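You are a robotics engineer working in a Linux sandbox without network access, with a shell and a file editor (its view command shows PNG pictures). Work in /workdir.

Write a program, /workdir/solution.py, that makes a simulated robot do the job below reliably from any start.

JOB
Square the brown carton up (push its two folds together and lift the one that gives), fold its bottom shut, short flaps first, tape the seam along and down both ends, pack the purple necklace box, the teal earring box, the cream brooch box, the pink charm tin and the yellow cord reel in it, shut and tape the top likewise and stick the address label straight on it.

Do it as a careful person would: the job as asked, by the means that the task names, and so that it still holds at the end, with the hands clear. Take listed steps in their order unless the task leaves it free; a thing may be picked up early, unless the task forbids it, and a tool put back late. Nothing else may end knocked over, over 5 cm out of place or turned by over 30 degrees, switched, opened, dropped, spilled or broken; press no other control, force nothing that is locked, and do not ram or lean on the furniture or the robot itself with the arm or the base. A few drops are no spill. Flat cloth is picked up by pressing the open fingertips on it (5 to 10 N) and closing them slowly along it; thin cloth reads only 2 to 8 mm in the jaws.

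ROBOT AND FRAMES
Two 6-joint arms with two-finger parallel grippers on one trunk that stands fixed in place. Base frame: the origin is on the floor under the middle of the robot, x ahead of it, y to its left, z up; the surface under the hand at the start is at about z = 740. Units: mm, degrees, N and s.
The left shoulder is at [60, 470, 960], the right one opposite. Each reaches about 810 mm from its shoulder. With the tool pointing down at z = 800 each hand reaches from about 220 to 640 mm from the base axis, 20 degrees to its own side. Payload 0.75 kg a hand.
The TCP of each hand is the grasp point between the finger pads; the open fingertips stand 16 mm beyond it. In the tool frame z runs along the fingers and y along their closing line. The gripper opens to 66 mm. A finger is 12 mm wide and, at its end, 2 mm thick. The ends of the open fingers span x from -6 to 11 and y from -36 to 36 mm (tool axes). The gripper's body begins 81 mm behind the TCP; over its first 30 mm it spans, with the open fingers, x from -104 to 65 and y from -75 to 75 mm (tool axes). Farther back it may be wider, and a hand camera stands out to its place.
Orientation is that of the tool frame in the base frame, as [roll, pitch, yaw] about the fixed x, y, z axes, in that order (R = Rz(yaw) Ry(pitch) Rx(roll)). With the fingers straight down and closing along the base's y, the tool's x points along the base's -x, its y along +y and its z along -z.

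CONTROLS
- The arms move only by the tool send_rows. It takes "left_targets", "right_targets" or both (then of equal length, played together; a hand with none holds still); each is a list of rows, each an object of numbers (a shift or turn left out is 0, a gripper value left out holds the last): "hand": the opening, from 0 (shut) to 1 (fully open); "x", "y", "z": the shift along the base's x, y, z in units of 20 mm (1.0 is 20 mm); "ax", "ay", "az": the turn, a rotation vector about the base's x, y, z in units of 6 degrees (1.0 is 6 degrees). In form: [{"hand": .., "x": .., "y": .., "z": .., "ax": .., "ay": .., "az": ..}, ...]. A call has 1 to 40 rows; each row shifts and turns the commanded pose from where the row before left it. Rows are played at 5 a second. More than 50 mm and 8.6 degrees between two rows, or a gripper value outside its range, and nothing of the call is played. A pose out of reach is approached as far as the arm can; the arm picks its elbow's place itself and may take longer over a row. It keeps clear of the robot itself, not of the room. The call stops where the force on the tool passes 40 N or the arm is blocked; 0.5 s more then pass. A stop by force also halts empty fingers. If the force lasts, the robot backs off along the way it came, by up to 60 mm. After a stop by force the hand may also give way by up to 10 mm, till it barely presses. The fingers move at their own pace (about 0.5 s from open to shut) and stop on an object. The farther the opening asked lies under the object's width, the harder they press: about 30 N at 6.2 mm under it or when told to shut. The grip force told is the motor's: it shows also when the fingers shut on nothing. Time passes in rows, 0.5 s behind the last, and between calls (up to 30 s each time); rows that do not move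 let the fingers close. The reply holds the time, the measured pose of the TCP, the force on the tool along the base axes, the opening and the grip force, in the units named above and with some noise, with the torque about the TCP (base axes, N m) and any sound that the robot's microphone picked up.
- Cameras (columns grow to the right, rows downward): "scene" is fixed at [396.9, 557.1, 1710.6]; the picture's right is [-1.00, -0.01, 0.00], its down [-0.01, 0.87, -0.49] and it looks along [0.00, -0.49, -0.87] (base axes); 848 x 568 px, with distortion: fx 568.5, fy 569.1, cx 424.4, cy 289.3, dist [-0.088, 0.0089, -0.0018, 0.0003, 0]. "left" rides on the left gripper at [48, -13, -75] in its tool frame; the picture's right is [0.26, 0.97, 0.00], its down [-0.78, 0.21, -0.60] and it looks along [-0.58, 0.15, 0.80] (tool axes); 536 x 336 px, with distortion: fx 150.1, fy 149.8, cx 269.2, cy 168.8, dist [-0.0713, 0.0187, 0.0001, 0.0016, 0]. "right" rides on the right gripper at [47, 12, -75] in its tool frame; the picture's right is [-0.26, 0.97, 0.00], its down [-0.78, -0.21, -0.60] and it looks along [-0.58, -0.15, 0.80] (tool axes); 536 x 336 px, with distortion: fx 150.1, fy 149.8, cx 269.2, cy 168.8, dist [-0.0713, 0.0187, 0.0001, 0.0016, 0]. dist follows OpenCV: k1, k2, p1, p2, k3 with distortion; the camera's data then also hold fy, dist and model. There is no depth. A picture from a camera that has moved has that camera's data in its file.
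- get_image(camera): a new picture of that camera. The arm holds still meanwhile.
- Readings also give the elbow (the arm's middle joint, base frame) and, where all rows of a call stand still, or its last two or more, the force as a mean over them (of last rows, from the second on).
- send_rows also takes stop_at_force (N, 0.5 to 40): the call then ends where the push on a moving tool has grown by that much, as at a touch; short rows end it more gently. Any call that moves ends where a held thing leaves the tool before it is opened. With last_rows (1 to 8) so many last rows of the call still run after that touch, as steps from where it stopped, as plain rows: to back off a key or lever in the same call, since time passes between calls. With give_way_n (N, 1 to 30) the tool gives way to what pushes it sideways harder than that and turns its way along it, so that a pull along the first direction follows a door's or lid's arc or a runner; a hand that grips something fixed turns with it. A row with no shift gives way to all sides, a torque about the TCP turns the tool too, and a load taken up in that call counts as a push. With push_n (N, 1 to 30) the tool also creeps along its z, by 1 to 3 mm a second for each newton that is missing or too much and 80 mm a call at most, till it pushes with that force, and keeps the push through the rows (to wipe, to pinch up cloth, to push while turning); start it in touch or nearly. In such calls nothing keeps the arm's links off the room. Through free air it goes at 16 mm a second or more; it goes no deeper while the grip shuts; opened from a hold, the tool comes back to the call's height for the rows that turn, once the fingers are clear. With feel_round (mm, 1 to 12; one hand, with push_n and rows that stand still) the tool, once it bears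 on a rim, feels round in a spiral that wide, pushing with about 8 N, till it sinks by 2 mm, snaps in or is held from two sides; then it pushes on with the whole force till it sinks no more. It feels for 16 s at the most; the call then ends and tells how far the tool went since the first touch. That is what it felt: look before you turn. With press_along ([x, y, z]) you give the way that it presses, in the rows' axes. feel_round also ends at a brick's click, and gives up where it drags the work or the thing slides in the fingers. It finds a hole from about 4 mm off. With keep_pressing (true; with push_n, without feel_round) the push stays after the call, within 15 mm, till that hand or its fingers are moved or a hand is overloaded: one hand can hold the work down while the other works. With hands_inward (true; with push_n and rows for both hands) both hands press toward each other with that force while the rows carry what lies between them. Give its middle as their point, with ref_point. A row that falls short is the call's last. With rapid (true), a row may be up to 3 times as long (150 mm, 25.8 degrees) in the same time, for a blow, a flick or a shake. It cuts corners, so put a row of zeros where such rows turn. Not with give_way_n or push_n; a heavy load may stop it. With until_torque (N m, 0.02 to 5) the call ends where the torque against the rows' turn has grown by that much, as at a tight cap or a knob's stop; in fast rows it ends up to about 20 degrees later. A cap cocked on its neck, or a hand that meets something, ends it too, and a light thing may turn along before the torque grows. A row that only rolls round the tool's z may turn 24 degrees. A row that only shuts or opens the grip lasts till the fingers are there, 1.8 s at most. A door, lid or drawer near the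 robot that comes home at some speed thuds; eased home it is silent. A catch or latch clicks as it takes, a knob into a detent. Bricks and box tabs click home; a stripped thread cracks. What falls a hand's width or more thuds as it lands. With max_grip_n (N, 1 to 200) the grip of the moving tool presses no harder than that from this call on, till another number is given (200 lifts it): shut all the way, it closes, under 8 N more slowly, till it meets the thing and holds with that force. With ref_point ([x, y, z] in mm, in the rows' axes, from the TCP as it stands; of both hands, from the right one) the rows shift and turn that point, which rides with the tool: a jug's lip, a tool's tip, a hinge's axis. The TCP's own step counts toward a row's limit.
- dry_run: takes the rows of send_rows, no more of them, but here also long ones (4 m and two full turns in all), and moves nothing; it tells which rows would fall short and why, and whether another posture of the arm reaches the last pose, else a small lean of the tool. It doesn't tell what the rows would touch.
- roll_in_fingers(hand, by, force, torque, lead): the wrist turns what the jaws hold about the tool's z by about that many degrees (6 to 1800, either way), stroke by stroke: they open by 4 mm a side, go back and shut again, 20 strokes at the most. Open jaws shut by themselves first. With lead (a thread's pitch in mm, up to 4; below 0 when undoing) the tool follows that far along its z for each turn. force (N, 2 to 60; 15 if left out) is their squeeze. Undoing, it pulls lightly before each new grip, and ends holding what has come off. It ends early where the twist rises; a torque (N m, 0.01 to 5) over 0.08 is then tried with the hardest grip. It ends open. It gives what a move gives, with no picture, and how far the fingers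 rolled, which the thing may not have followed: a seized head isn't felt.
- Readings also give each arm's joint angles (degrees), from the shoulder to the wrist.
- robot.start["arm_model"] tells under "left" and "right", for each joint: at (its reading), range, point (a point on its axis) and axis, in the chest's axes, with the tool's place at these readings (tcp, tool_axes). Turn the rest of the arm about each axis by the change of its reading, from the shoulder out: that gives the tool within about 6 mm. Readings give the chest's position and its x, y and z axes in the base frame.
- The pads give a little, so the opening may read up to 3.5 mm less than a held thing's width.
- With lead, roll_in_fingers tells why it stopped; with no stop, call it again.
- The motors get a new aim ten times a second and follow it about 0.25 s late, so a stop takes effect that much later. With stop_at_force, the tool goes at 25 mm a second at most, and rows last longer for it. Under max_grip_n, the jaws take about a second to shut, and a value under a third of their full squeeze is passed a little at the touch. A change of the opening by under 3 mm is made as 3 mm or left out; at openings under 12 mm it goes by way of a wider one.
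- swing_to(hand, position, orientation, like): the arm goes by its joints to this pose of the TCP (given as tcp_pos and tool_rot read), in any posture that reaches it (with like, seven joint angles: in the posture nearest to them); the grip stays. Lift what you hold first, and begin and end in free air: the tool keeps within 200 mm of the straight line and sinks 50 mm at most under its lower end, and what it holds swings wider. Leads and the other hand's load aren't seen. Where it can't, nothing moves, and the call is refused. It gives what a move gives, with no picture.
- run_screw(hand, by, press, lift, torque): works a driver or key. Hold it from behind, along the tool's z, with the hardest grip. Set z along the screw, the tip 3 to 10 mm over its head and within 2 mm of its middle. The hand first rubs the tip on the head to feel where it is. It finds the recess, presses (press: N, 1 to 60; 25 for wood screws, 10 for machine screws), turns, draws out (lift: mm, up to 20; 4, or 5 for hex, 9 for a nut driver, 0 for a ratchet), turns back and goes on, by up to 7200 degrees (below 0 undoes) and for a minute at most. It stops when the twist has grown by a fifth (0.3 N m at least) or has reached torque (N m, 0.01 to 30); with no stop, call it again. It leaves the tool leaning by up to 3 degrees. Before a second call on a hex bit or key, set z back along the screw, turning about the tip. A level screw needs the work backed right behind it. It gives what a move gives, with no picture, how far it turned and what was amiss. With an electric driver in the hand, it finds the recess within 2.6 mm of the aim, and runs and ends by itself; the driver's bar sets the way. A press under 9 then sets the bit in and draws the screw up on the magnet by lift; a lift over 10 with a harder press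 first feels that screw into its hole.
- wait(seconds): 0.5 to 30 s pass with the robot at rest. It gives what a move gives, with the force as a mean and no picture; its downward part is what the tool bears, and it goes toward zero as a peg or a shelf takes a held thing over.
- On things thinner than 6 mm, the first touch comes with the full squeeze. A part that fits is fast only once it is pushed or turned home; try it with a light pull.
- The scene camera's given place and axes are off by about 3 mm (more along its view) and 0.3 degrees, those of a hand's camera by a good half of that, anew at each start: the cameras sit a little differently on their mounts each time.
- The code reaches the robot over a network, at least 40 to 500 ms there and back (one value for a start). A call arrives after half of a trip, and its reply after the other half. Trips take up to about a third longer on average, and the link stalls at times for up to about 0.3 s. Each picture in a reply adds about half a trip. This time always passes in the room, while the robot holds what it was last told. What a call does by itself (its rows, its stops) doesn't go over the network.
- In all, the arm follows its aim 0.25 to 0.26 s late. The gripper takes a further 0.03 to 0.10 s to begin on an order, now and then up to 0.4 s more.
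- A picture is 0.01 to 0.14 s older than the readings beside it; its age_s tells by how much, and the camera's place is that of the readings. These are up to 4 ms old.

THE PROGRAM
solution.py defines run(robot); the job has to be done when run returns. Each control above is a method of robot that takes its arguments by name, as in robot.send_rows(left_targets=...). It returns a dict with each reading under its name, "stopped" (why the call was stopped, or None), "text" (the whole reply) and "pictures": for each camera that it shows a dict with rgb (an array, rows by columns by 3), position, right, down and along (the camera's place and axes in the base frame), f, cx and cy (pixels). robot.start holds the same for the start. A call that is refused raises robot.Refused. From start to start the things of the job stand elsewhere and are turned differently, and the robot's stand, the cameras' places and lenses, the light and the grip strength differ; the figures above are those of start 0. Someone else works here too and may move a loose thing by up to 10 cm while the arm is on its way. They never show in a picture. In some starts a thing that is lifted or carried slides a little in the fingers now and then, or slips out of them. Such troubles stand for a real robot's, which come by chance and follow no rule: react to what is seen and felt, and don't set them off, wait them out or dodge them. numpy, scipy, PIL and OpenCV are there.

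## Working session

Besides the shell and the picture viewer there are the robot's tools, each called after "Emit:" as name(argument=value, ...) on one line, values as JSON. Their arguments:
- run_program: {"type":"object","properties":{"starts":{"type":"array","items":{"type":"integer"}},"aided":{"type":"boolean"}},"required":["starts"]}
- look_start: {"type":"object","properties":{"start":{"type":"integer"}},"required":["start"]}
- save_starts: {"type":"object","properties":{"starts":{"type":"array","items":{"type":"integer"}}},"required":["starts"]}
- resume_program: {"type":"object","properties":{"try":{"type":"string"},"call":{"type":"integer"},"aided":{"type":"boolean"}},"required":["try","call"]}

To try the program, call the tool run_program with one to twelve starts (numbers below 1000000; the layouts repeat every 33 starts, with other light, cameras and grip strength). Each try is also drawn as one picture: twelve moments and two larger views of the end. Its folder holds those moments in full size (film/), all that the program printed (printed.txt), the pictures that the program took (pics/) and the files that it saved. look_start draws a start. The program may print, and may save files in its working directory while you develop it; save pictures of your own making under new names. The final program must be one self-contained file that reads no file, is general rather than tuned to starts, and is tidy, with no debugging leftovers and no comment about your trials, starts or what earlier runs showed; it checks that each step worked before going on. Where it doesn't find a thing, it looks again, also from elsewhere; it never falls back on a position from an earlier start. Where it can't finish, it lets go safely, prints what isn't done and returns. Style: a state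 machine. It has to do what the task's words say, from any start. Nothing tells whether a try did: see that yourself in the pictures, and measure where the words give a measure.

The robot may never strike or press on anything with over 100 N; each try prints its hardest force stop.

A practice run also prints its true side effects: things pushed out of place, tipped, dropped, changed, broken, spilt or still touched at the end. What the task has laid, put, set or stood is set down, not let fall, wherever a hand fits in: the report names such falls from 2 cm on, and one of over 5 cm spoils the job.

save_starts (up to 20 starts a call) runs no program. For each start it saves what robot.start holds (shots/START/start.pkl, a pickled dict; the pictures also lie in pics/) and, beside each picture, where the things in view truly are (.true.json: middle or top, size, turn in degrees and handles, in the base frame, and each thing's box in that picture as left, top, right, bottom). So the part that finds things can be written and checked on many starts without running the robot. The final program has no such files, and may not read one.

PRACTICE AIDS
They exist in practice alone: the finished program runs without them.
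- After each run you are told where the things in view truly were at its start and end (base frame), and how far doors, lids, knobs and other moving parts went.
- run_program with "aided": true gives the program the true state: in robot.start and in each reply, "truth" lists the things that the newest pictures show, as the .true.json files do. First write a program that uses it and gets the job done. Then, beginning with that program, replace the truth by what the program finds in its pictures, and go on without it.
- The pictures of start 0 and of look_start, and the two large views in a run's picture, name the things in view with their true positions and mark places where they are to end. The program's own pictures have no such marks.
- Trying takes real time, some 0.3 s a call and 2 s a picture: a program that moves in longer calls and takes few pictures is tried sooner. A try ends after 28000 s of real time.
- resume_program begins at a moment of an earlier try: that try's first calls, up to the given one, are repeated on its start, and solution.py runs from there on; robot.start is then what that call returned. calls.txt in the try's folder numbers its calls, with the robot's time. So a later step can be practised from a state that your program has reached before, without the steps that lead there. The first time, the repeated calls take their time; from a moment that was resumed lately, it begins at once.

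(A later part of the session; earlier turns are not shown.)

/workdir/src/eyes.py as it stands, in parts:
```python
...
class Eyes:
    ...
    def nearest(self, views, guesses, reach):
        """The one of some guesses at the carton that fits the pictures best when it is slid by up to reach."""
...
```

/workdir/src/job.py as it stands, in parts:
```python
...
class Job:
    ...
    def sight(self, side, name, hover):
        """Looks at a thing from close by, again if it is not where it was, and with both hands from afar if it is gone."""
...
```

```bash
cd /workdir; grep -A12 "left the tool" runs/118_start87/log.txt | cut -c1-150 | head -16; grep -A8 "left the tool" runs/108_start38/log.txt | cut -c1-150 | head -10; sed -n '/fetch_label$/,$p' runs/107_start27/log.txt | cut -c1-150 | head -40
```

```text
    [478] STOP stopped in row 5 (left hand): the held thing left the tool; the commanded pose is now the 
take_goods: stopped in row 5 (left hand): the held thing left the tool; the commanded pose is now the measured one
[479] t=945 recover
    [490] c=354,27,792 yaw=-31 th=88 fl=-69,-1,-70,2 off=1/0 0.34 
    [497] c=354,26,792 yaw=-31 th=88 fl=-69,-1,-71,1 off=1/0 0.34 
    [497] in [0.54]
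[498] t=974 take_goods
    [502] chose 2 27.1
[511] t=996 stow_goods
    [530] c=354,26,792 yaw=-31 th=88 fl=-69,-1,-71,1 off=0/0 0.35 
    [530] in [0.64]
[531] t=1030 take_goods
    [535] chose 1 15.7
[544] t=1053 stow_goods
    [473] STOP stopped in row 6 (left hand): the held thing left the tool; the commanded pose is now the 
take_goods: stopped in row 6 (left hand): the held thing left the tool; the commanded pose is now the measured one
[474] t=1000 recover
    [484] c=363,18,792 yaw=-35 th=87 fl=-71,1,-70,-0 off=2/0 0.31 
    [491] c=361,19,792 yaw=-35 th=88 fl=-70,-1,-69,1 off=2/0 0.34 
    [491] in [0.57]
[492] t=1028 take_goods
    [496] charm tin ERR 1,1,0 moved 6 0.171
    [496] chose 2 19.7
[507] t=1051 stow_goods
[795] t=1546 fetch_label
    [799] chose 0 11.0
    [803] label ERR -7,1,0 moved 6 0.290
[813] t=1576 lay_label
    [813] 0.0,26.0 20.0
    [818] c=319,95,792 yaw=-22 th=88 fl=90,94,90,96 off=157/15 0.22+ 
lay_label: the carton has been moved
[819] t=1592 recover
    [829] c=318,95,792 yaw=-22 th=88 fl=90,94,90,96 off=0/0 0.21+ 
[830] t=1610 lay_label
    [830] 0.0,-26.0 14.0
    [835] c=327,118,792 yaw=-23 th=87 fl=90,94,90,96 off=24/0 0.16+ ERR 8,21,-0 1 th -0 fl -0,1,-0,1
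lay_label: the carton has been moved
[836] t=1620 recover
    [845] c=318,95,792 yaw=-23 th=87 fl=90,94,90,96 off=24/0 0.19+ 
[846] t=1636 lay_label
    [846] 0.0,-26.0 13.9
    [851] c=326,117,792 yaw=-22 th=87 fl=90,94,90,96 off=24/0 0.16+ ERR 8,21,-0 0 th -1 fl -0,1,-0,1
lay_label: the carton has been moved
[852] t=1646 recover
    [861] c=318,95,792 yaw=-22 th=87 fl=90,94,90,96 off=24/0 0.19+ 
[862] t=1662 lay_label
    [862] -0.0,-26.0 14.0
    [870] hanging 1.6,7.5,-2.4 0.40
    [877] hanging 0.1,-1.0,-0.3 0.40
[878] t=1683 pin_label
    [890] c=318,95,792 yaw=-22 th=87 fl=90,94,90,96 off=0/0 0.25 
    [890] label 4,-26 yaw 0.6 0.51 true 4,-25,0 yaw -0 z 844,845
[891] t=1710 smooth_label
    [891] chose 0 27.6
    [920] c=318,95,792 yaw=-22 th=87 fl=90,94,90,96 off=0/0 0.25 
    [920] label 4,-26 yaw 0.5 0.51 true 4,-25,0 yaw -0 z 844,845
[921] t=1756 finish
The carton is packed, taped and labelled.
```

```bash
cd /workdir/src; timeout 500 python3 mock.py "[4,27]" finish 2>&1 | tail -5; cd ..; cat src/stub.txt; cp src/stub.txt solution.py
rm -rf runs/09[0-9]_*/pics runs/10[0-9]_*/pics 2>/dev/null; du -sh runs states
```

```text
4 stow_goods {'ease l': -1} 
4 stow_goods {'ease l': 2} 
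4 stow_goods {'ease l': -2} 
4 return_gun {'feeder r': 7} 
27 fetch_gun {'ease r': -1} 
import sys; sys.path[:0]=['/workdir/src','/workdir/exp']
from dev import *
def run(robot):
    out=sys.stdout; sys.stdout=open('log.txt','w',buffering=1)
    j=begin(robot); drive(j)
    sys.stdout=out; print(j.state, j.taped, len(j.packed), j.labelled)
11G	runs
43M	states
```

Emit:
run_program(starts=[88,89,90,91,92,93,94,95,96,97,103,117], aided=true)

```text
start 88: the program ran to its end; ended at 1510 s after 810 calls; force stops 0; side effects: none; picture: runs/119_start88/film.png
truly, at the start (base frame, mm): brown carton middle [409.0, 80.0, 742.0], turned -109.0 degrees; purple necklace box middle [601.0, 398.0, 765.0], turned -83.0 degrees; brown carton inside top [367.0, 94.0, 818.0], turned -109.0 degrees; teal earring box middle [494.0, 428.0, 767.0], turned -83.0 degrees; cream brooch box middle [510.0, 335.0, 766.0], turned -83.0 degrees; pink charm tin middle [396.0, 411.0, 768.0], turned -80.0 degrees; yellow cord reel middle [412.0, 318.0, 769.0], turned -80.0 degrees; address label middle [347.0, -484.0, 815.0], turned -103.0 degrees; brown carton back bottom flap middle [277.0, -33.0, 751.0], turned to 0.0 degrees (shut 90.0, open 0.0); brown carton right bottom flap middle [269.0, -68.0, 744.0], turned to -0.0 degrees (shut 90.0, open 0.0); brown carton back wall middle [361.0, -62.0, 751.0], turned to 178.0 degrees (shut 90.0, open 0.0); brown carton front bottom flap middle [325.0, 109.0, 742.0], turned to 0.0 degrees (shut 90.0, open 0.0); brown carton left bottom flap middle [340.0, 141.0, 748.0], turned to 0.0 degrees (shut 90.0, open 0.0); brown carton left wall middle [420.0, 113.0, 748.0], turned to 2.0 degrees (shut 90.0, open 0.0);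 brown carton back top flap middle [445.0, -90.0, 751.0], turned to 0.0 degrees (shut 90.0, open 0.0); brown carton front top flap middle [493.0, 51.0, 742.0], turned to 0.0 degrees (shut 90.0, open 0.0)
truly, at the end (base frame, mm): brown carton middle [319.0, -123.0, 792.0], turned 147.0 degrees; address label middle [380.0, -34.0, 845.0], turned 57.0 degrees; brown carton front top flap middle [340.0, -90.0, 843.0], turned to 90.3 degrees (shut 90.0, open 0.0); brown carton left top flap middle [419.0, -98.0, 836.0], turned to 94.9 degrees (shut 90.0, open 0.0); brown carton back top flap middle [376.0, -22.0, 843.0], turned to 90.4 degrees (shut 90.0, open 0.0); brown carton right top flap middle [297.0, -15.0, 836.0], turned to 94.5 degrees (shut 90.0, open 0.0); brown carton left wall middle [452.0, -117.0, 792.0], turned to 87.6 degrees (shut 90.0, open 0.0); red tape gun middle [483.0, -294.0, 769.0], turned 9.0 degrees; brown carton right wall middle [264.0, 4.0, 792.0], turned to 87.6 degrees (shut 90.0, open 0.0); brown carton back wall middle [397.0, 10.0, 792.0], turned to 92.4 degrees (shut 90.0, open 0.0); label feeder middle [372.0, -489.0, 777.0], turned -103.0 degrees; grey project board middle [498.0, 380.0, 745.0], turned -80.0 degrees
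truly, parts that move: brown carton back bottom flap turns from 90 (shut) to 0 (open) degrees: 0 at the start, 0 to 90.5 on the way, 90.2 at the end; brown carton right bottom flap turns from 90 (shut) to 0 (open) degrees: -0 at the start, -0 to 159 on the way, 89.8 at the end; brown carton back wall turns from 90 (shut) to 0 (open) degrees: 178 at the start, 45 to 178 on the way, 92.4 at the end; brown carton front bottom flap turns from 90 (shut) to 0 (open) degrees: 0 at the start, -0.2 to 90.5 on the way, 90 at the end; brown carton left bottom flap turns from 90 (shut) to 0 (open) degrees: 0 at the start, -0.5 to 159.5 on the way, 89.7 at the end; brown carton left wall turns from 90 (shut) to 0 (open) degrees: 2 at the start, 2 to 135 on the way, 87.6 at the end; brown carton back top flap turns from 90 (shut) to 0 (open) degrees: 0 at the start, -115.2 to 90.4 on the way, 90.4 at the end; brown carton front top flap turns from 90 (shut) to 0 (open) degrees: 0 at the start, -119 to 90.4 on the way, 90.3 at the end
None [-1, 1] 5 True

start 89: the program ran to its end; ended at 1846 s after 831 calls; force stops 0; side effects: none; picture: runs/119_start89/film.png
truly, at the start (base frame, mm): brown carton middle [430.0, 40.0, 742.0], turned -90.0 degrees; purple necklace box middle [641.0, 285.0, 765.0], turned -105.0 degrees; brown carton inside top [385.0, 40.0, 818.0], turned -90.0 degrees; teal earring box middle [553.0, 352.0, 767.0], turned -105.0 degrees; cream brooch box middle [534.0, 260.0, 766.0], turned -104.0 degrees; pink charm tin middle [455.0, 372.0, 768.0], turned -102.0 degrees; yellow cord reel middle [436.0, 280.0, 769.0], turned -102.0 degrees; address label middle [354.0, -460.0, 815.0], turned -90.0 degrees; brown carton back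 bottom flap middle [341.0, -110.0, 751.0], turned to 0.0 degrees (shut 90.0, open 0.0); brown carton back wall middle [430.0, -110.0, 751.0], turned to 178.0 degrees (shut 90.0, open 0.0); brown carton front bottom flap middle [341.0, 40.0, 742.0], turned to 0.0 degrees (shut 90.0, open 0.0); brown carton left bottom flap middle [345.0, 75.0, 748.0], turned to 0.0 degrees (shut 90.0, open 0.0); brown carton left wall middle [430.0, 75.0, 748.0], turned to 2.0 degrees (shut 90.0, open 0.0); brown carton back top flap middle [519.0, -110.0, 751.0], turned to 0.0 degrees (shut 90.0, open 0.0); brown carton front top flap middle [519.0, 40.0, 742.0], turned to 0.0 degrees (shut 90.0, open 0.0); brown carton left top flap middle [515.0, 75.0, 748.0], turned to 0.0 degrees (shut 90.0, open 0.0)
truly, at the end (base frame, mm): brown carton middle [319.0, -122.0, 792.0], turned 147.0 degrees; address label middle [378.0, -34.0, 845.0], turned 57.0 degrees; brown carton front top flap middle [339.0, -90.0, 843.0], turned to 90.3 degrees (shut 90.0, open 0.0); brown carton left top flap middle [419.0, -97.0, 836.0], turned to 95.3 degrees (shut 90.0, open 0.0); brown carton back top flap middle [376.0, -22.0, 843.0], turned to 90.4 degrees (shut 90.0, open 0.0); brown carton right top flap middle [297.0, -14.0, 836.0], turned to 95.0 degrees (shut 90.0, open 0.0); red tape gun middle [466.0, -303.0, 769.0], turned 0.0 degrees; brown carton right wall middle [264.0, 5.0, 792.0], turned to 87.5 degrees (shut 90.0, open 0.0); label feeder middle [380.0, -460.0, 777.0], turned -90.0 degrees; brown carton back wall middle [397.0, 10.0, 792.0], turned to 92.5 degrees (shut 90.0, open 0.0); grey project board middle [538.0, 306.0, 745.0], turned -102.0 degrees
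truly, parts that move: brown carton back bottom flap turns from 90 (shut) to 0 (open) degrees: 0 at the start, -0.9 to 90.5 on the way, 90 at the end; brown carton back wall turns from 90 (shut) to 0 (open) degrees: 178 at the start, 45 to 178 on the way, 92.5 at the end; brown carton front bottom flap turns from 90 (shut) to 0 (open) degrees: 0 at the start, -0.3 to 90.5 on the way, 90 at the end; brown carton left bottom flap turns from 90 (shut) to 0 (open) degrees: 0 at the start, 0 to 159.7 on the way, 89.7 at the end; brown carton left wall turns from 90 (shut) to 0 (open) degrees: 2 at the start, 2 to 135 on the way, 87.5 at the end; brown carton back top flap turns from 90 (shut) to 0 (open) degrees: 0 at the start, -115.2 to 90.5 on the way, 90.4 at the end; brown carton front top flap turns from 90 (shut) to 0 (open) degrees: 0 at the start, -119.4 to 90.5 on the way, 90.3 at the end; brown carton left top flap turns from 90 (shut) to 0 (open) degrees: 0 at the start, 0 to 159.4 on the way, 95.3 at the end
None [-1, 1] 5 True

start 90: the program ran to its end; ended at 1632 s after 798 calls; force stops 0; side effects: none; picture: runs/119_start90/film.png
truly, at the start (base frame, mm): brown carton middle [407.0, -24.0, 742.0], turned -58.0 degrees; purple necklace box middle [536.0, 259.0, 765.0], turned -120.0 degrees; brown carton inside top [370.0, -48.0, 818.0], turned -58.0 degrees; teal earring box middle [468.0, 347.0, 767.0], turned -120.0 degrees; cream brooch box middle [426.0, 263.0, 766.0], turned -120.0 degrees; pink charm tin middle [379.0, 393.0, 768.0], turned -117.0 degrees; yellow cord reel middle [337.0, 309.0, 769.0], turned -117.0 degrees; address label middle [422.0, -523.0, 815.0], turned -120.0 degrees; brown carton left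 bottom flap middle [317.0, -39.0, 748.0], turned to 0.0 degrees (shut 90.0, open 0.0); brown carton front bottom flap middle [332.0, -71.0, 742.0], turned to 0.0 degrees (shut 90.0, open 0.0); brown carton back bottom flap middle [412.0, -198.0, 751.0], turned to 0.0 degrees (shut 90.0, open 0.0); brown carton left wall middle [389.0, 6.0, 748.0], turned to 2.0 degrees (shut 90.0, open 0.0); brown carton back wall middle [487.0, -151.0, 751.0], turned to 178.0 degrees (shut 90.0, open 0.0); brown carton left top flap middle [461.0, 51.0, 748.0], turned to 0.0 degrees (shut 90.0, open 0.0); brown carton front top flap middle [483.0, 23.0, 742.0], turned to 0.0 degrees (shut 90.0, open 0.0); brown carton back top flap middle [562.0, -104.0, 751.0], turned to 0.0 degrees (shut 90.0, open 0.0)
truly, at the end (base frame, mm): brown carton middle [318.0, -117.0, 792.0], turned 147.0 degrees; address label middle [380.0, -29.0, 845.0], turned 57.0 degrees; brown carton front top flap middle [339.0, -85.0, 843.0], turned to 90.3 degrees (shut 90.0, open 0.0); brown carton left top flap middle [418.0, -93.0, 836.0], turned to 94.2 degrees (shut 90.0, open 0.0); brown carton back top flap middle [376.0, -17.0, 843.0], turned to 90.4 degrees (shut 90.0, open 0.0); brown carton right top flap middle [297.0, -10.0, 836.0], turned to 95.2 degrees (shut 90.0, open 0.0); grey project board middle [442.0, 307.0, 745.0], turned -117.0 degrees; brown carton right wall middle [264.0, 10.0, 792.0], turned to 87.5 degrees (shut 90.0, open 0.0); brown carton back wall middle [397.0, 15.0, 792.0], turned to 92.5 degrees (shut 90.0, open 0.0); red tape gun middle [482.0, -372.0, 769.0], turned -1.0 degrees
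truly, parts that move: brown carton left bottom flap turns from 90 (shut) to 0 (open) degrees: 0 at the start, -1.5 to 160.8 on the way, 89.7 at the end; brown carton front bottom flap turns from 90 (shut) to 0 (open) degrees: 0 at the start, -1.6 to 90.4 on the way, 90 at the end; brown carton back bottom flap turns from 90 (shut) to 0 (open) degrees: 0 at the start, -1.7 to 90.5 on the way, 90 at the end; brown carton left wall turns from 90 (shut) to 0 (open) degrees: 2 at the start, 2 to 135 on the way, 87.5 at the end; brown carton back wall turns from 90 (shut) to 0 (open) degrees: 178 at the start, 45 to 178 on the way, 92.5 at the end; brown carton left top flap turns from 90 (shut) to 0 (open) degrees: 0 at the start, 0 to 157.8 on the way, 94.2 at the end; brown carton front top flap turns from 90 (shut) to 0 (open) degrees: 0 at the start, -114.4 to 90.4 on the way, 90.3 at the end; brown carton back top flap turns from 90 (shut) to 0 (open) degrees: 0 at the start, -116.1 to 90.5 on the way, 90.4 at the end
None [-1, 1] 5 True

start 91: the program ran to its end; ended at 1546 s after 820 calls; force stops 0; side effects: none; picture: runs/119_start91/film.png
truly, at the start (base frame, mm): purple necklace box middle [475.0, 350.0, 765.0], turned 100.0 degrees; brown carton inside top [403.0, 38.0, 818.0], turned -93.0 degrees; teal earring box middle [583.0, 326.0, 767.0], turned 100.0 degrees; cream brooch box middle [561.0, 418.0, 766.0], turned 101.0 degrees; pink charm tin middle [680.0, 349.0, 768.0], turned 103.0 degrees; yellow cord reel middle [659.0, 441.0, 769.0], turned 103.0 degrees; address label middle [364.0, -470.0, 815.0], turned -109.0 degrees; brown carton left bottom flap middle [364.0, 75.0, 748.0], turned to 0.0 degrees (shut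 90.0, open 0.0); brown carton left wall middle [449.0, 71.0, 748.0], turned to 2.0 degrees (shut 90.0, open 0.0); brown carton back bottom flap middle [351.0, -110.0, 751.0], turned to 0.0 degrees (shut 90.0, open 0.0); brown carton front bottom flap middle [359.0, 40.0, 742.0], turned to 0.0 degrees (shut 90.0, open 0.0); grey project board middle [577.0, 374.0, 745.0], turned 103.0 degrees; brown carton left top flap middle [534.0, 67.0, 748.0], turned to 0.0 degrees (shut 90.0, open 0.0); brown carton back wall middle [440.0, -114.0, 751.0], turned to 178.0 degrees (shut 90.0, open 0.0); brown carton front top flap middle [536.0, 31.0, 742.0], turned to 0.0 degrees (shut 90.0, open 0.0); brown carton back top flap middle [529.0, -118.0, 751.0], turned to 0.0 degrees (shut 90.0, open 0.0)
truly, at the end (base frame, mm): brown carton middle [318.0, -118.0, 792.0], turned 146.0 degrees; address label middle [379.0, -33.0, 845.0], turned 55.0 degrees; brown carton front top flap middle [339.0, -86.0, 843.0], turned to 90.3 degrees (shut 90.0, open 0.0); brown carton left top flap middle [419.0, -95.0, 836.0], turned to 94.8 degrees (shut 90.0, open 0.0); brown carton back top flap middle [378.0, -19.0, 843.0], turned to 90.4 degrees (shut 90.0, open 0.0); brown carton right top flap middle [298.0, -10.0, 836.0], turned to 95.3 degrees (shut 90.0, open 0.0); brown carton left wall middle [451.0, -115.0, 792.0], turned to 87.5 degrees (shut 90.0, open 0.0); brown carton right wall middle [266.0, 11.0, 792.0], turned to 87.5 degrees (shut 90.0, open 0.0); red tape gun middle [481.0, -304.0, 769.0], turned -1.0 degrees; brown carton back wall middle [399.0, 13.0, 792.0], turned to 92.5 degrees (shut 90.0, open 0.0); label feeder middle [388.0, -478.0, 777.0], turned -109.0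 degrees
truly, parts that move: brown carton left bottom flap turns from 90 (shut) to 0 (open) degrees: 0 at the start, -0.3 to 160.2 on the way, 89.7 at the end; brown carton left wall turns from 90 (shut) to 0 (open) degrees: 2 at the start, 2 to 135 on the way, 87.5 at the end; brown carton back bottom flap turns from 90 (shut) to 0 (open) degrees: 0 at the start, 0 to 90.5 on the way, 90.3 at the end; brown carton front bottom flap turns from 90 (shut) to 0 (open) degrees: 0 at the start, -0.5 to 90.4 on the way, 90 at the end; brown carton left top flap turns from 90 (shut) to 0 (open) degrees: 0 at the start, 0 to 159 on the way, 94.8 at the end; brown carton back wall turns from 90 (shut) to 0 (open) degrees: 178 at the start, 45 to 178 on the way, 92.5 at the end; brown carton front top flap turns from 90 (shut) to 0 (open) degrees: 0 at the start, -117.7 to 90.4 on the way, 90.3 at the end; brown carton back top flap turns from 90 (shut) to 0 (open) degrees: 0 at the start, -116.3 to 90.5 on the way, 90.4 at the end
None [-1, 1] 5 True

start 92: the program ran to its end; ended at 1642 s after 871 calls; force stops 0; side effects: none; picture: runs/119_start92/film.png
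truly, at the start (base frame, mm): brown carton middle [436.0, 6.0, 742.0], turned -117.0 degrees; purple necklace box middle [537.0, 235.0, 765.0], turned 164.0 degrees; brown carton inside top [396.0, 26.0, 818.0], turned -117.0 degrees; teal earring box middle [606.0, 322.0, 767.0], turned 164.0 degrees; cream brooch box middle [514.0, 342.0, 766.0], turned 165.0 degrees; pink charm tin middle [628.0, 419.0, 768.0], turned 167.0 degrees; yellow cord reel middle [536.0, 440.0, 769.0], turned 167.0 degrees; address label middle [410.0, -505.0, 815.0], turned -100.0 degrees; brown carton back bottom flap middle [288.0, -86.0, 751.0], turned to 0.0 degrees (shut 90.0, open 0.0); brown carton back wall middle [367.0, -127.0, 751.0], turned to 178.0 degrees (shut 90.0, open 0.0); brown carton back top flap middle [446.0, -168.0, 751.0], turned to 0.0 degrees (shut 90.0, open 0.0); brown carton front bottom flap middle [357.0, 47.0, 742.0], turned to 0.0 degrees (shut 90.0, open 0.0); brown carton left bottom flap middle [377.0, 76.0, 748.0], turned to 0.0 degrees (shut 90.0, open 0.0); brown carton left wall middle [452.0, 37.0, 748.0], turned to 2.0 degrees (shut 90.0, open 0.0); grey project board middle [560.0, 337.0, 745.0], turned 167.0 degrees; brown carton front top flap middle [515.0, -35.0, 742.0], turned to 0.0 degrees (shut 90.0, open 0.0)
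truly, at the end (base frame, mm): brown carton middle [316.0, -130.0, 792.0], turned 145.0 degrees; address label middle [380.0, -44.0, 845.0], turned 55.0 degrees; brown carton front top flap middle [338.0, -98.0, 843.0], turned to 90.3 degrees (shut 90.0, open 0.0); brown carton left top flap middle [417.0, -108.0, 836.0], turned to 94.7 degrees (shut 90.0, open 0.0); brown carton back top flap middle [377.0, -31.0, 843.0], turned to 90.4 degrees (shut 90.0, open 0.0); brown carton right top flap middle [297.0, -22.0, 836.0], turned to 95.2 degrees (shut 90.0, open 0.0); brown carton left wall middle [449.0, -129.0, 792.0], turned to 87.5 degrees (shut 90.0, open 0.0); red tape gun middle [478.0, -304.0, 769.0], turned -2.0 degrees; brown carton right wall middle [265.0, -1.0, 792.0], turned to 87.5 degrees (shut 90.0, open 0.0); brown carton back wall middle [399.0, 0.0, 792.0], turned to 92.5 degrees (shut 90.0, open 0.0); label feeder middle [436.0, -509.0, 777.0], turned -100.0 degrees
truly, parts that move: brown carton back bottom flap turns from 90 (shut) to 0 (open) degrees: 0 at the start, -5.9 to 90.5 on the way, 90.2 at the end; brown carton back wall turns from 90 (shut) to 0 (open) degrees: 178 at the start, 45 to 178 on the way, 92.5 at the end; brown carton back top flap turns from 90 (shut) to 0 (open) degrees: 0 at the start, -116.2 to 90.5 on the way, 90.4 at the end; brown carton front bottom flap turns from 90 (shut) to 0 (open) degrees: 0 at the start, -6 to 90.5 on the way, 90 at the end; brown carton left bottom flap turns from 90 (shut) to 0 (open) degrees: 0 at the start, -1.5 to 160 on the way, 89.7 at the end; brown carton left wall turns from 90 (shut) to 0 (open) degrees: 2 at the start, 2 to 135 on the way, 87.5 at the end; brown carton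 front top flap turns from 90 (shut) to 0 (open) degrees: 0 at the start, -116.7 to 90.4 on the way, 90.3 at the end; brown carton left top flap turns from 90 (shut) to 0 (open) degrees: 0 at the start, 0 to 158.7 on the way, 94.7 at the end
None [-1, 1] 5 True

start 93: the program ran to its end; ended at 1503 s after 774 calls; force stops 0; side effects: none; picture: runs/119_start93/film.png
truly, at the start (base frame, mm): brown carton middle [437.0, -24.0, 742.0], turned -77.0 degrees; purple necklace box middle [358.0, 336.0, 765.0], turned 54.0 degrees; brown carton inside top [393.0, -34.0, 818.0], turned -77.0 degrees; teal earring box middle [415.0, 241.0, 767.0], turned 54.0 degrees; cream brooch box middle [467.0, 319.0, 766.0], turned 54.0 degrees; pink charm tin middle [499.0, 186.0, 768.0], turned 57.0 degrees; yellow cord reel middle [550.0, 264.0, 769.0], turned 57.0 degrees; address label middle [410.0, -547.0, 815.0], turned -84.0 degrees; grey project board middle [446.0, 278.0, 745.0], turned 57.0 degrees; brown carton left bottom flap middle [346.0, -9.0, 748.0], turned to 0.0 degrees (shut 90.0, open 0.0); brown carton left wall middle [429.0, 11.0, 748.0], turned to 2.0 degrees (shut 90.0, open 0.0); brown carton front bottom flap middle [350.0, -44.0, 742.0], turned to 0.0 degrees (shut 90.0, open 0.0); brown carton left top flap middle [511.0, 30.0, 748.0], turned to 0.0 degrees (shut 90.0, open 0.0); brown carton back bottom flap middle [384.0, -190.0, 751.0], turned to 0.0 degrees (shut 90.0, open 0.0); brown carton front top flap middle [523.0, -4.0, 742.0], turned to 0.0 degrees (shut 90.0, open 0.0); brown carton back wall middle [470.0, -170.0, 751.0], turned to 178.0 degrees (shut 90.0, open 0.0)
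truly, at the end (base frame, mm): brown carton middle [322.0, -118.0, 792.0], turned 146.0 degrees; address label middle [384.0, -31.0, 845.0], turned 56.0 degrees; brown carton front top flap middle [344.0, -87.0, 843.0], turned to 90.1 degrees (shut 90.0, open 0.0); brown carton left top flap middle [423.0, -96.0, 836.0], turned to 94.4 degrees (shut 90.0, open 0.0); brown carton back top flap middle [382.0, -19.0, 843.0], turned to 90.4 degrees (shut 90.0, open 0.0); brown carton right top flap middle [302.0, -10.0, 835.0], turned to 95.6 degrees (shut 90.0, open 0.0); brown carton left wall middle [456.0, -115.0, 792.0], turned to 87.4 degrees (shut 90.0, open 0.0); grey project board middle [446.0, 278.0, 745.0], turned 57.0 degrees; brown carton right wall middle [270.0, 10.0, 792.0], turned to 87.4 degrees (shut 90.0, open 0.0); brown carton back wall middle [403.0, 12.0, 792.0], turned to 92.6 degrees (shut 90.0, open 0.0); red tape gun middle [494.0, -349.0, 769.0], turned 1.0 degrees
truly, parts that move: brown carton left bottom flap turns from 90 (shut) to 0 (open) degrees: 0 at the start, 0 to 159.2 on the way, 89.7 at the end; brown carton left wall turns from 90 (shut) to 0 (open) degrees: 2 at the start, 2 to 135 on the way, 87.4 at the end; brown carton front bottom flap turns from 90 (shut) to 0 (open) degrees: 0 at the start, -1.7 to 90.4 on the way, 90 at the end; brown carton left top flap turns from 90 (shut) to 0 (open) degrees: 0 at the start, 0 to 158.1 on the way, 94.4 at the end; brown carton back bottom flap turns from 90 (shut) to 0 (open) degrees: 0 at the start, -1.6 to 90.5 on the way, 90.1 at the end; brown carton front top flap turns from 90 (shut) to 0 (open) degrees: 0 at the start, -114.5 to 90.4 on the way, 90.1 at the end; brown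 carton back wall turns from 90 (shut) to 0 (open) degrees: 178 at the start, 45 to 178 on the way, 92.6 at the end; brown carton back top flap turns from 90 (shut) to 0 (open) degrees: 0 at the start, -116.1 to 90.5 on the way, 90.4 at the end
None [-1, 1] 5 True

start 94: the program ran to its end; ended at 1783 s after 790 calls; force stops 0; side effects: none; picture: runs/119_start94/film.png
truly, at the start (base frame, mm): brown carton middle [480.0, 40.0, 742.0], turned -90.0 degrees; purple necklace box middle [503.0, 232.0, 765.0], turned -179.0 degrees; brown carton inside top [435.0, 40.0, 818.0], turned -90.0 degrees; teal earring box middle [544.0, 335.0, 767.0], turned -179.0 degrees; cream brooch box middle [450.0, 329.0, 766.0], turned -179.0 degrees; pink charm tin middle [537.0, 435.0, 768.0], turned -176.0 degrees; yellow cord reel middle [443.0, 428.0, 769.0], turned -176.0 degrees; address label middle [475.0, -485.0, 815.0], turned -66.0 degrees; grey project board middle [496.0, 337.0, 745.0], turned -176.0 degrees; brown carton back bottom flap middle [391.0, -110.0, 751.0], turned to 0.0 degrees (shut 90.0, open 0.0); brown carton front bottom flap middle [391.0, 40.0, 742.0], turned to 0.0 degrees (shut 90.0, open 0.0); brown carton left bottom flap middle [395.0, 75.0, 748.0], turned to 0.0 degrees (shut 90.0, open 0.0); brown carton back wall middle [480.0, -110.0, 751.0], turned to 178.0 degrees (shut 90.0, open 0.0); brown carton left wall middle [480.0, 75.0, 748.0], turned to 2.0 degrees (shut 90.0, open 0.0); brown carton back top flap middle [569.0, -110.0, 751.0], turned to 0.0 degrees (shut 90.0, open 0.0); brown carton left top flap middle [565.0, 75.0, 748.0], turned to 0.0 degrees (shut 90.0, open 0.0)
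truly, at the end (base frame, mm): brown carton middle [320.0, -120.0, 792.0], turned 146.0 degrees; address label middle [383.0, -33.0, 845.0], turned 56.0 degrees; brown carton front top flap middle [341.0, -88.0, 843.0], turned to 90.1 degrees (shut 90.0, open 0.0); brown carton left top flap middle [421.0, -98.0, 836.0], turned to 94.7 degrees (shut 90.0, open 0.0); brown carton back top flap middle [380.0, -21.0, 843.0], turned to 90.4 degrees (shut 90.0, open 0.0); brown carton right top flap middle [301.0, -12.0, 836.0], turned to 95.3 degrees (shut 90.0, open 0.0); brown carton right wall middle [268.0, 9.0, 792.0], turned to 87.5 degrees (shut 90.0, open 0.0); brown carton back wall middle [401.0, 10.0, 792.0], turned to 92.5 degrees (shut 90.0, open 0.0); red tape gun middle [515.0, -291.0, 769.0], turned 0.0 degrees; grey project board middle [496.0, 337.0, 745.0], turned -176.0 degrees; brown carton back bottom flap middle [380.0, -21.0, 742.0], turned to 90.0 degrees (shut 90.0, open 0.0); label feeder middle [499.0, -475.0, 777.0], turned -66.0 degrees
truly, parts that move: brown carton back bottom flap turns from 90 (shut) to 0 (open) degrees: 0 at the start, 0 to 90.5 on the way, 90 at the end; brown carton front bottom flap turns from 90 (shut) to 0 (open) degrees: 0 at the start, -1 to 90.3 on the way, 90 at the end; brown carton left bottom flap turns from 90 (shut) to 0 (open) degrees: 0 at the start, -0.6 to 160.7 on the way, 89.7 at the end; brown carton back wall turns from 90 (shut) to 0 (open) degrees: 178 at the start, 45 to 178 on the way, 92.5 at the end; brown carton left wall turns from 90 (shut) to 0 (open) degrees: 2 at the start, 2 to 135 on the way, 87.5 at the end; brown carton back top flap turns from 90 (shut) to 0 (open) degrees: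 0 at the start, -115.6 to 90.5 on the way, 90.4 at the end; brown carton left top flap turns from 90 (shut) to 0 (open) degrees: 0 at the start, 0 to 158.5 on the way, 94.7 at the end; brown carton front top flap turns from 90 (shut) to 0 (open) degrees: 0 at the start, -112 to 90.4 on the way, 90.1 at the end
None [-1, 1] 5 True

start 95: the program ran to its end; ended at 1527 s after 778 calls; force stops 0; side effects: none; picture: runs/119_start95/film.png
truly, at the start (base frame, mm): purple necklace box middle [437.0, 268.0, 765.0], turned 133.0 degrees; brown carton inside top [385.0, 40.0, 818.0], turned -90.0 degrees; teal earring box middle [541.0, 307.0, 767.0], turned 133.0 degrees; cream brooch box middle [473.0, 372.0, 766.0], turned 133.0 degrees; pink charm tin middle [610.0, 379.0, 768.0], turned 136.0 degrees; yellow cord reel middle [543.0, 444.0, 769.0], turned 136.0 degrees; address label middle [414.0, -463.0, 815.0], turned -105.0 degrees; brown carton back bottom flap middle [341.0, -110.0, 751.0], turned to 0.0 degrees (shut 90.0, open 0.0); brown carton front bottom flap middle [341.0, 40.0, 742.0], turned to 0.0 degrees (shut 90.0, open 0.0); brown carton back wall middle [430.0, -110.0, 751.0], turned to 178.0 degrees (shut 90.0, open 0.0); brown carton left bottom flap middle [345.0, 75.0, 748.0], turned to 0.0 degrees (shut 90.0, open 0.0); brown carton left wall middle [430.0, 75.0, 748.0], turned to 2.0 degrees (shut 90.0, open 0.0); brown carton back top flap middle [519.0, -110.0, 751.0], turned to 0.0 degrees (shut 90.0, open 0.0); brown carton front top flap middle [519.0, 40.0, 742.0], turned to 0.0 degrees (shut 90.0, open 0.0); brown carton left top flap middle [515.0, 75.0, 748.0], turned to 0.0 degrees (shut 90.0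, open 0.0); grey project board middle [510.0, 344.0, 745.0], turned 136.0 degrees
truly, at the end (base frame, mm): brown carton middle [331.0, -127.0, 792.0], turned 145.0 degrees; address label middle [395.0, -40.0, 845.0], turned 55.0 degrees; brown carton front top flap middle [353.0, -96.0, 843.0], turned to 90.2 degrees (shut 90.0, open 0.0); brown carton left top flap middle [432.0, -106.0, 836.0], turned to 94.6 degrees (shut 90.0, open 0.0); brown carton back top flap middle [392.0, -29.0, 843.0], turned to 90.4 degrees (shut 90.0, open 0.0); brown carton right top flap middle [313.0, -19.0, 836.0], turned to 94.8 degrees (shut 90.0, open 0.0); brown carton left wall middle [464.0, -126.0, 792.0], turned to 87.5 degrees (shut 90.0, open 0.0); red tape gun middle [460.0, -302.0, 769.0], turned -1.0 degrees; brown carton right wall middle [281.0, 2.0, 792.0], turned to 87.5 degrees (shut 90.0, open 0.0); brown carton back wall middle [414.0, 2.0, 792.0], turned to 92.5 degrees (shut 90.0, open 0.0); grey project board middle [510.0, 344.0, 745.0], turned 136.0 degrees; label feeder middle [440.0, -469.0, 777.0], turned -105.0 degrees
truly, parts that move: brown carton back bottom flap turns from 90 (shut) to 0 (open) degrees: 0 at the start, -0.5 to 90.5 on the way, 90.2 at the end; brown carton front bottom flap turns from 90 (shut) to 0 (open) degrees: 0 at the start, 0 to 90.4 on the way, 90 at the end; brown carton back wall turns from 90 (shut) to 0 (open) degrees: 178 at the start, 45 to 178 on the way, 92.5 at the end; brown carton left bottom flap turns from 90 (shut) to 0 (open) degrees: 0 at the start, -1.8 to 158.5 on the way, 89.7 at the end; brown carton left wall turns from 90 (shut) to 0 (open) degrees: 2 at the start, 2 to 135 on the way, 87.5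 at the end; brown carton back top flap turns from 90 (shut) to 0 (open) degrees: 0 at the start, -114.7 to 90.4 on the way, 90.4 at the end; brown carton front top flap turns from 90 (shut) to 0 (open) degrees: 0 at the start, -115.4 to 90.4 on the way, 90.2 at the end; brown carton left top flap turns from 90 (shut) to 0 (open) degrees: 0 at the start, -0.4 to 158.5 on the way, 94.6 at the end
None [-1, 1] 5 True

start 96: the program ran to its end; ended at 1498 s after 812 calls; force stops 0; side effects: none; picture: runs/119_start96/film.png
truly, at the start (base frame, mm): brown carton middle [440.0, 64.0, 742.0], turned -113.0 degrees; purple necklace box middle [477.0, 332.0, 765.0], turned 113.0 degrees; brown carton inside top [399.0, 81.0, 818.0], turned -113.0 degrees; teal earring box middle [588.0, 332.0, 767.0], turned 113.0 degrees; cream brooch box middle [546.0, 417.0, 766.0], turned 113.0 degrees; pink charm tin middle [678.0, 376.0, 768.0], turned 116.0 degrees; yellow cord reel middle [636.0, 460.0, 769.0], turned 116.0 degrees; address label middle [356.0, -416.0, 815.0], turned -117.0 degrees; brown carton back bottom flap middle [299.0, -39.0, 751.0], turned to 0.0 degrees (shut 90.0, open 0.0); brown carton back wall middle [380.0, -74.0, 751.0], turned to 178.0 degrees (shut 90.0, open 0.0); brown carton front bottom flap middle [358.0, 99.0, 742.0], turned to 0.0 degrees (shut 90.0, open 0.0); brown carton left bottom flap middle [376.0, 130.0, 748.0], turned to 0.0 degrees (shut 90.0, open 0.0); brown carton back top flap middle [462.0, -109.0, 751.0], turned to 0.0 degrees (shut 90.0, open 0.0); brown carton left wall middle [454.0, 96.0, 748.0], turned to 2.0 degrees (shut 90.0, open 0.0); brown carton front top flap middle [521.0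, 29.0, 742.0], turned to 0.0 degrees (shut 90.0, open 0.0); brown carton left top flap middle [532.0, 62.0, 748.0], turned to 0.0 degrees (shut 90.0, open 0.0)
truly, at the end (base frame, mm): brown carton middle [319.0, -123.0, 792.0], turned 146.0 degrees; address label middle [378.0, -34.0, 845.0], turned 57.0 degrees; brown carton front top flap middle [341.0, -91.0, 843.0], turned to 90.2 degrees (shut 90.0, open 0.0); brown carton left top flap middle [420.0, -99.0, 837.0], turned to 93.0 degrees (shut 90.0, open 0.0); brown carton back top flap middle [378.0, -23.0, 843.0], turned to 90.4 degrees (shut 90.0, open 0.0); brown carton right top flap middle [299.0, -15.0, 836.0], turned to 95.3 degrees (shut 90.0, open 0.0); label feeder middle [379.0, -427.0, 777.0], turned -117.0 degrees; brown carton right wall middle [267.0, 5.0, 792.0], turned to 87.5 degrees (shut 90.0, open 0.0); brown carton back wall middle [400.0, 8.0, 792.0], turned to 92.5 degrees (shut 90.0, open 0.0); red tape gun middle [517.0, -259.0, 769.0], turned -3.0 degrees
truly, parts that move: brown carton back bottom flap turns from 90 (shut) to 0 (open) degrees: 0 at the start, -0.9 to 90.6 on the way, 90.2 at the end; brown carton back wall turns from 90 (shut) to 0 (open) degrees: 178 at the start, 45 to 178 on the way, 92.5 at the end; brown carton front bottom flap turns from 90 (shut) to 0 (open) degrees: 0 at the start, -0.9 to 90.4 on the way, 90 at the end; brown carton left bottom flap turns from 90 (shut) to 0 (open) degrees: 0 at the start, -1.2 to 160 on the way, 89.7 at the end; brown carton back top flap turns from 90 (shut) to 0 (open) degrees: 0 at the start, -115.1 to 90.5 on the way, 90.4 at the end; brown carton left wall turns from 90 (shut) to 0 (open) degrees: 2 at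 the start, 2 to 135 on the way, 87.5 at the end; brown carton front top flap turns from 90 (shut) to 0 (open) degrees: 0 at the start, -116.9 to 90.4 on the way, 90.2 at the end; brown carton left top flap turns from 90 (shut) to 0 (open) degrees: 0 at the start, 0 to 156 on the way, 93 at the end
None [-1, 1] 5 True

start 97: the program ran to its end; ended at 1758 s after 833 calls; force stops 0; side effects: none; picture: runs/119_start97/film.png
truly, at the start (base frame, mm): brown carton middle [420.0, 101.0, 742.0], turned -107.0 degrees; purple necklace box middle [527.0, 505.0, 765.0], turned 1.0 degrees; brown carton inside top [377.0, 114.0, 818.0], turned -107.0 degrees; teal earring box middle [486.0, 402.0, 767.0], turned 1.0 degrees; cream brooch box middle [580.0, 408.0, 766.0], turned 1.0 degrees; pink charm tin middle [493.0, 302.0, 768.0], turned 4.0 degrees; yellow cord reel middle [586.0, 309.0, 769.0], turned 4.0 degrees; address label middle [333.0, -454.0, 815.0], turned -79.0 degrees; brown carton back bottom flap middle [292.0, -17.0, 751.0], turned to 0.0 degrees (shut 90.0, open 0.0); brown carton back wall middle [377.0, -42.0, 751.0], turned to 178.0 degrees (shut 90.0, open 0.0); brown carton front bottom flap middle [335.0, 127.0, 742.0], turned to 0.0 degrees (shut 90.0, open 0.0); brown carton left bottom flap middle [349.0, 159.0, 748.0], turned to 0.0 degrees (shut 90.0, open 0.0); brown carton back top flap middle [462.0, -68.0, 751.0], turned to 0.0 degrees (shut 90.0, open 0.0); brown carton left wall middle [430.0, 135.0, 748.0], turned to 2.0 degrees (shut 90.0, open 0.0); brown carton front top flap middle [505.0, 76.0, 742.0], turned to 0.0 degrees (shut 90.0, open 0.0); grey project board middle [534.0, 400.0, 745.0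], turned 4.0 degrees
truly, at the end (base frame, mm): brown carton middle [328.0, -119.0, 792.0], turned 147.0 degrees; address label middle [386.0, -33.0, 845.0], turned 57.0 degrees; brown carton front top flap middle [349.0, -87.0, 843.0], turned to 90.3 degrees (shut 90.0, open 0.0); brown carton left top flap middle [428.0, -95.0, 836.0], turned to 95.0 degrees (shut 90.0, open 0.0); brown carton back top flap middle [386.0, -19.0, 843.0], turned to 90.4 degrees (shut 90.0, open 0.0); brown carton right top flap middle [307.0, -11.0, 836.0], turned to 95.3 degrees (shut 90.0, open 0.0); red tape gun middle [451.0, -265.0, 769.0], turned 5.0 degrees; label feeder middle [359.0, -449.0, 777.0], turned -79.0 degrees; brown carton right wall middle [274.0, 8.0, 792.0], turned to 87.5 degrees (shut 90.0, open 0.0); brown carton back wall middle [407.0, 13.0, 792.0], turned to 92.5 degrees (shut 90.0, open 0.0)
truly, parts that move: brown carton back bottom flap turns from 90 (shut) to 0 (open) degrees: 0 at the start, -1.7 to 90.5 on the way, 90.2 at the end; brown carton back wall turns from 90 (shut) to 0 (open) degrees: 178 at the start, 45 to 178 on the way, 92.5 at the end; brown carton front bottom flap turns from 90 (shut) to 0 (open) degrees: 0 at the start, -1.5 to 90.5 on the way, 90 at the end; brown carton left bottom flap turns from 90 (shut) to 0 (open) degrees: 0 at the start, -0.1 to 159.6 on the way, 89.7 at the end; brown carton back top flap turns from 90 (shut) to 0 (open) degrees: 0 at the start, -115.7 to 90.5 on the way, 90.4 at the end; brown carton left wall turns from 90 (shut) to 0 (open) degrees: 2 at the start, 2 to 135 on the way, 87.5 at the end; brown carton front top flap turns from 90 (shut) to 0 (open) degrees: 0 at the start, -116.2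 to 90.4 on the way, 90.3 at the end; brown carton left top flap turns from 90 (shut) to 0 (open) degrees: 0 at the start, 0 to 159 on the way, 95 at the end
None [-1, 1] 5 True

start 103: the program ran to its end; ended at 1694 s after 813 calls; force stops 0; side effects: none; picture: runs/119_start103/film.png
truly, at the start (base frame, mm): purple necklace box middle [348.0, 214.0, 765.0], turned 88.0 degrees; brown carton inside top [435.0, -10.0, 818.0], turned -90.0 degrees; teal earring box middle [449.0, 167.0, 767.0], turned 88.0 degrees; cream brooch box middle [447.0, 261.0, 766.0], turned 88.0 degrees; pink charm tin middle [549.0, 168.0, 768.0], turned 91.0 degrees; yellow cord reel middle [547.0, 262.0, 769.0], turned 91.0 degrees; address label middle [404.0, -510.0, 815.0], turned -90.0 degrees; brown carton back bottom flap middle [391.0, -160.0, 751.0], turned to 0.0 degrees (shut 90.0, open 0.0); grey project board middle [453.0, 215.0, 745.0], turned 91.0 degrees; brown carton front bottom flap middle [391.0, -10.0, 742.0], turned to 0.0 degrees (shut 90.0, open 0.0); brown carton back wall middle [480.0, -160.0, 751.0], turned to 178.0 degrees (shut 90.0, open 0.0); brown carton left bottom flap middle [395.0, 25.0, 748.0], turned to 0.0 degrees (shut 90.0, open 0.0); brown carton left wall middle [480.0, 25.0, 748.0], turned to 2.0 degrees (shut 90.0, open 0.0); brown carton back top flap middle [569.0, -160.0, 751.0], turned to 0.0 degrees (shut 90.0, open 0.0); brown carton front top flap middle [569.0, -10.0, 742.0], turned to 0.0 degrees (shut 90.0, open 0.0); brown carton left top flap middle [565.0, 25.0, 748.0], turned to 0.0 degrees (shut 90.0, open 0.0)
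truly, at the end (base frame, mm): brown carton middle [319.0, -99.0, 792.0], turned 146.0 degrees; address label middle [378.0, -12.0, 845.0], turned 56.0 degrees; brown carton front top flap middle [340.0, -68.0, 843.0], turned to 90.2 degrees (shut 90.0, open 0.0); brown carton left top flap middle [419.0, -76.0, 836.0], turned to 94.3 degrees (shut 90.0, open 0.0); brown carton right top flap middle [298.0, 9.0, 835.0], turned to 95.5 degrees (shut 90.0, open 0.0); brown carton back top flap middle [378.0, 0.0, 843.0], turned to 90.4 degrees (shut 90.0, open 0.0); brown carton right wall middle [266.0, 29.0, 792.0], turned to 87.4 degrees (shut 90.0, open 0.0); grey project board middle [453.0, 215.0, 745.0], turned 91.0 degrees; brown carton back wall middle [399.0, 32.0, 792.0], turned to 92.6 degrees (shut 90.0, open 0.0); red tape gun middle [519.0, -346.0, 769.0], turned 0.0 degrees; label feeder middle [430.0, -510.0, 777.0], turned -90.0 degrees
truly, parts that move: brown carton back bottom flap turns from 90 (shut) to 0 (open) degrees: 0 at the start, 0 to 90.4 on the way, 90.2 at the end; brown carton front bottom flap turns from 90 (shut) to 0 (open) degrees: 0 at the start, -0.7 to 90.4 on the way, 90.2 at the end; brown carton back wall turns from 90 (shut) to 0 (open) degrees: 178 at the start, 45 to 178 on the way, 92.6 at the end; brown carton left bottom flap turns from 90 (shut) to 0 (open) degrees: 0 at the start, 0 to 160.3 on the way, 89.7 at the end; brown carton left wall turns from 90 (shut) to 0 (open) degrees: 2 at the start, 2 to 135 on the way, 87.4 at the end; brown carton back top flap turns from 90 (shut) to 0 (open) degrees: 0 at the start, -116.3 to 90.5 on the way, 90.4 at the end; brown carton front top flap turns from 90 (shut)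 to 0 (open) degrees: 0 at the start, -113.8 to 90.4 on the way, 90.2 at the end; brown carton left top flap turns from 90 (shut) to 0 (open) degrees: 0 at the start, 0 to 157.9 on the way, 94.3 at the end
None [-1, 1] 5 True

start 117: the program ran to its end; ended at 1638 s after 836 calls; force stops 1, the hardest at 40 N; side effects: none; picture: runs/119_start117/film.png
truly, at the start (base frame, mm): brown carton middle [372.0, 98.0, 742.0], turned -93.0 degrees; purple necklace box middle [447.0, 338.0, 765.0], turned 89.0 degrees; brown carton inside top [328.0, 100.0, 818.0], turned -93.0 degrees; teal earring box middle [548.0, 293.0, 767.0], turned 89.0 degrees; cream brooch box middle [545.0, 387.0, 766.0], turned 89.0 degrees; pink charm tin middle [648.0, 295.0, 768.0], turned 92.0 degrees; yellow cord reel middle [645.0, 389.0, 769.0], turned 92.0 degrees; address label middle [327.0, -414.0, 815.0], turned -80.0 degrees; brown carton back bottom flap middle [275.0, -47.0, 751.0], turned to 0.0 degrees (shut 90.0, open 0.0); grey project board middle [552.0, 341.0, 745.0], turned 92.0 degrees; brown carton back wall middle [364.0, -52.0, 751.0], turned to 178.0 degrees (shut 90.0, open 0.0); brown carton front bottom flap middle [284.0, 103.0, 742.0], turned to 0.0 degrees (shut 90.0, open 0.0); brown carton left bottom flap middle [290.0, 138.0, 748.0], turned to 0.0 degrees (shut 90.0, open 0.0); brown carton left wall middle [374.0, 133.0, 748.0], turned to 2.0 degrees (shut 90.0, open 0.0); brown carton back top flap middle [452.0, -57.0, 751.0], turned to 0.0 degrees (shut 90.0, open 0.0); brown carton left top flap middle [459.0, 128.0, 748.0], turned to 0.0 degrees (shut 90.0, open 0.0)
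truly, at the end (base frame, mm): brown carton middle [316.0, -117.0, 792.0], turned 147.0 degrees; address label middle [377.0, -29.0, 845.0], turned 57.0 degrees; brown carton front top flap middle [337.0, -85.0, 843.0], turned to 90.2 degrees (shut 90.0, open 0.0); brown carton left top flap middle [417.0, -93.0, 836.0], turned to 94.8 degrees (shut 90.0, open 0.0); brown carton back top flap middle [374.0, -17.0, 843.0], turned to 90.4 degrees (shut 90.0, open 0.0); brown carton right top flap middle [295.0, -10.0, 836.0], turned to 95.4 degrees (shut 90.0, open 0.0); red tape gun middle [429.0, -252.0, 769.0], turned 0.0 degrees; label feeder middle [353.0, -410.0, 777.0], turned -80.0 degrees; brown carton right wall middle [262.0, 10.0, 792.0], turned to 87.5 degrees (shut 90.0, open 0.0); brown carton back wall middle [395.0, 15.0, 792.0], turned to 92.5 degrees (shut 90.0, open 0.0); grey project board middle [552.0, 341.0, 745.0], turned 92.0 degrees
truly, parts that move: brown carton back bottom flap turns from 90 (shut) to 0 (open) degrees: 0 at the start, -1.7 to 90.5 on the way, 90.2 at the end; brown carton back wall turns from 90 (shut) to 0 (open) degrees: 178 at the start, 45 to 178 on the way, 92.5 at the end; brown carton front bottom flap turns from 90 (shut) to 0 (open) degrees: 0 at the start, -1.3 to 90.5 on the way, 90 at the end; brown carton left bottom flap turns from 90 (shut) to 0 (open) degrees: 0 at the start, -1.1 to 159.8 on the way, 89.7 at the end; brown carton left wall turns from 90 (shut) to 0 (open) degrees: 2 at the start, 2 to 135 on the way, 87.5 at the end; brown carton back top flap turns from 90 (shut) to 0 (open) degrees: 0 at the start, -118.9 to 90.5 on the way, 90.4 at the end; brown carton left top flap turns from 90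 (shut) to 0 (open) degrees: 0 at the start, 0 to 158.8 on the way, 94.8 at the end; brown carton front top flap turns from 90 (shut) to 0 (open) degrees: 0 at the start, -117.8 to 90.4 on the way, 90.2 at the end
None [-1, 1] 5 True
```

```bash
cd /workdir; for d in runs/119_*; do echo "== $d"; grep -E "^[a-z_]+: |STOP|NOT SEEN|heard|Error|roll again" $d/log.txt | cut -c1-140 | grep -v "snap"; done; cat exp/tails.py; cat exp/tops.py
```

```text
== runs/119_start103
stand_upright: the left hand stops 43 mm short
take_goods: the necklace box has been moved
== runs/119_start117
    [57] STOP stopped in row 4 (right hand): the force on the tool passed its limit at 40 N (the reading
make_room: stopped in row 4 (right hand): the force on the tool passed its limit at 40 N
    [464] HELD NOT SEEN
== runs/119_start88
square: a hand has slipped off its fold
== runs/119_start89
== runs/119_start90
take_goods: the charm tin has been moved
== runs/119_start91
    [456] HELD NOT SEEN
== runs/119_start92
square: a hand has slipped off its fold
square: a hand has slipped off its fold
== runs/119_start93
== runs/119_start94
    [144] CARTON NOT SEEN
== runs/119_start95
== runs/119_start96
== runs/119_start97
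take_goods: the jaws have missed, and read 0 mm
fetch_label: the label is still on the feeder
from vt import *
ims=[]
for run in sys.argv[1:]:
    fs=sorted(glob.glob(f'/workdir/runs/{run}/0*.pkl')); st=[os.path.basename(f)[6:-4] for f in fs]
    k1=st.index('flip')-3; k2=st.index('stand_upright'); k3=st.index('fetch_label')-3
    for lo,hi in ((k1,k2+6),(k3,len(fs))):
      V=[load(f,False) for f in fs[lo:hi]]
      for wall in SHORT:
        c=[]
        for v in V:
            if not any(k.startswith('brown') for k in v.truth): continue
            t=carton_true(v.truth,v.d['things']['carton']); W=v.d['G']@t.wall(wall); e=v.T[:3,3]-W[:3,3]; 
            P=apply(W,np.dstack([*np.meshgrid(np.arange(-80,80,1.),np.arange(60,-60,-1.)),np.full((120,160),2.)])[...,[0,2,1]]); uv=v.project(P)
            c.append((v.sees(uv).mean()**3*(unit(e)@W[:3,1])*v.f[0]/np.linalg.norm(e),v.name,v.sample(v.rgb,uv)))
        for q,n,im in sorted(c,key=lambda a:-a[0])[:2]:
            im=np.ascontiguousarray(im*120/im.mean()); cv2.putText(im,f'{run[-2:]} {wall[0]} {n[:5]} {q:.2f}',(2,10),0,0.35,(255,255,255)); ims.append(im)
sheet(ims,8,1.2)
from vt import *
ims=[]
for d in sorted(sum((glob.glob(f'/workdir/runs/{r}_start*') for r in sys.argv[1:]),[])):
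    fs=sorted(glob.glob(f'{d}/0*s_*.pkl')); st=[os.path.basename(f)[6:-4] for f in fs]
    if 'smooth_label' not in st: continue
    for k in (st.index('flip')-1,len(fs)-1):
        v=load(fs[k],False); S=seam_frame(v.d['things']['carton'])
        P=apply(S,np.dstack([*np.meshgrid(np.arange(-125,125,1.6),np.arange(88,-88,-1.6)),np.zeros((110,157))])); im=v.sample(v.rgb,v.project(P))
        im=np.ascontiguousarray(im*130/im.mean()); cv2.putText(im,d.split('start')[1],(2,10),0,0.35,(255,255,255)); ims.append(im)
sheet(ims,10,1)
```

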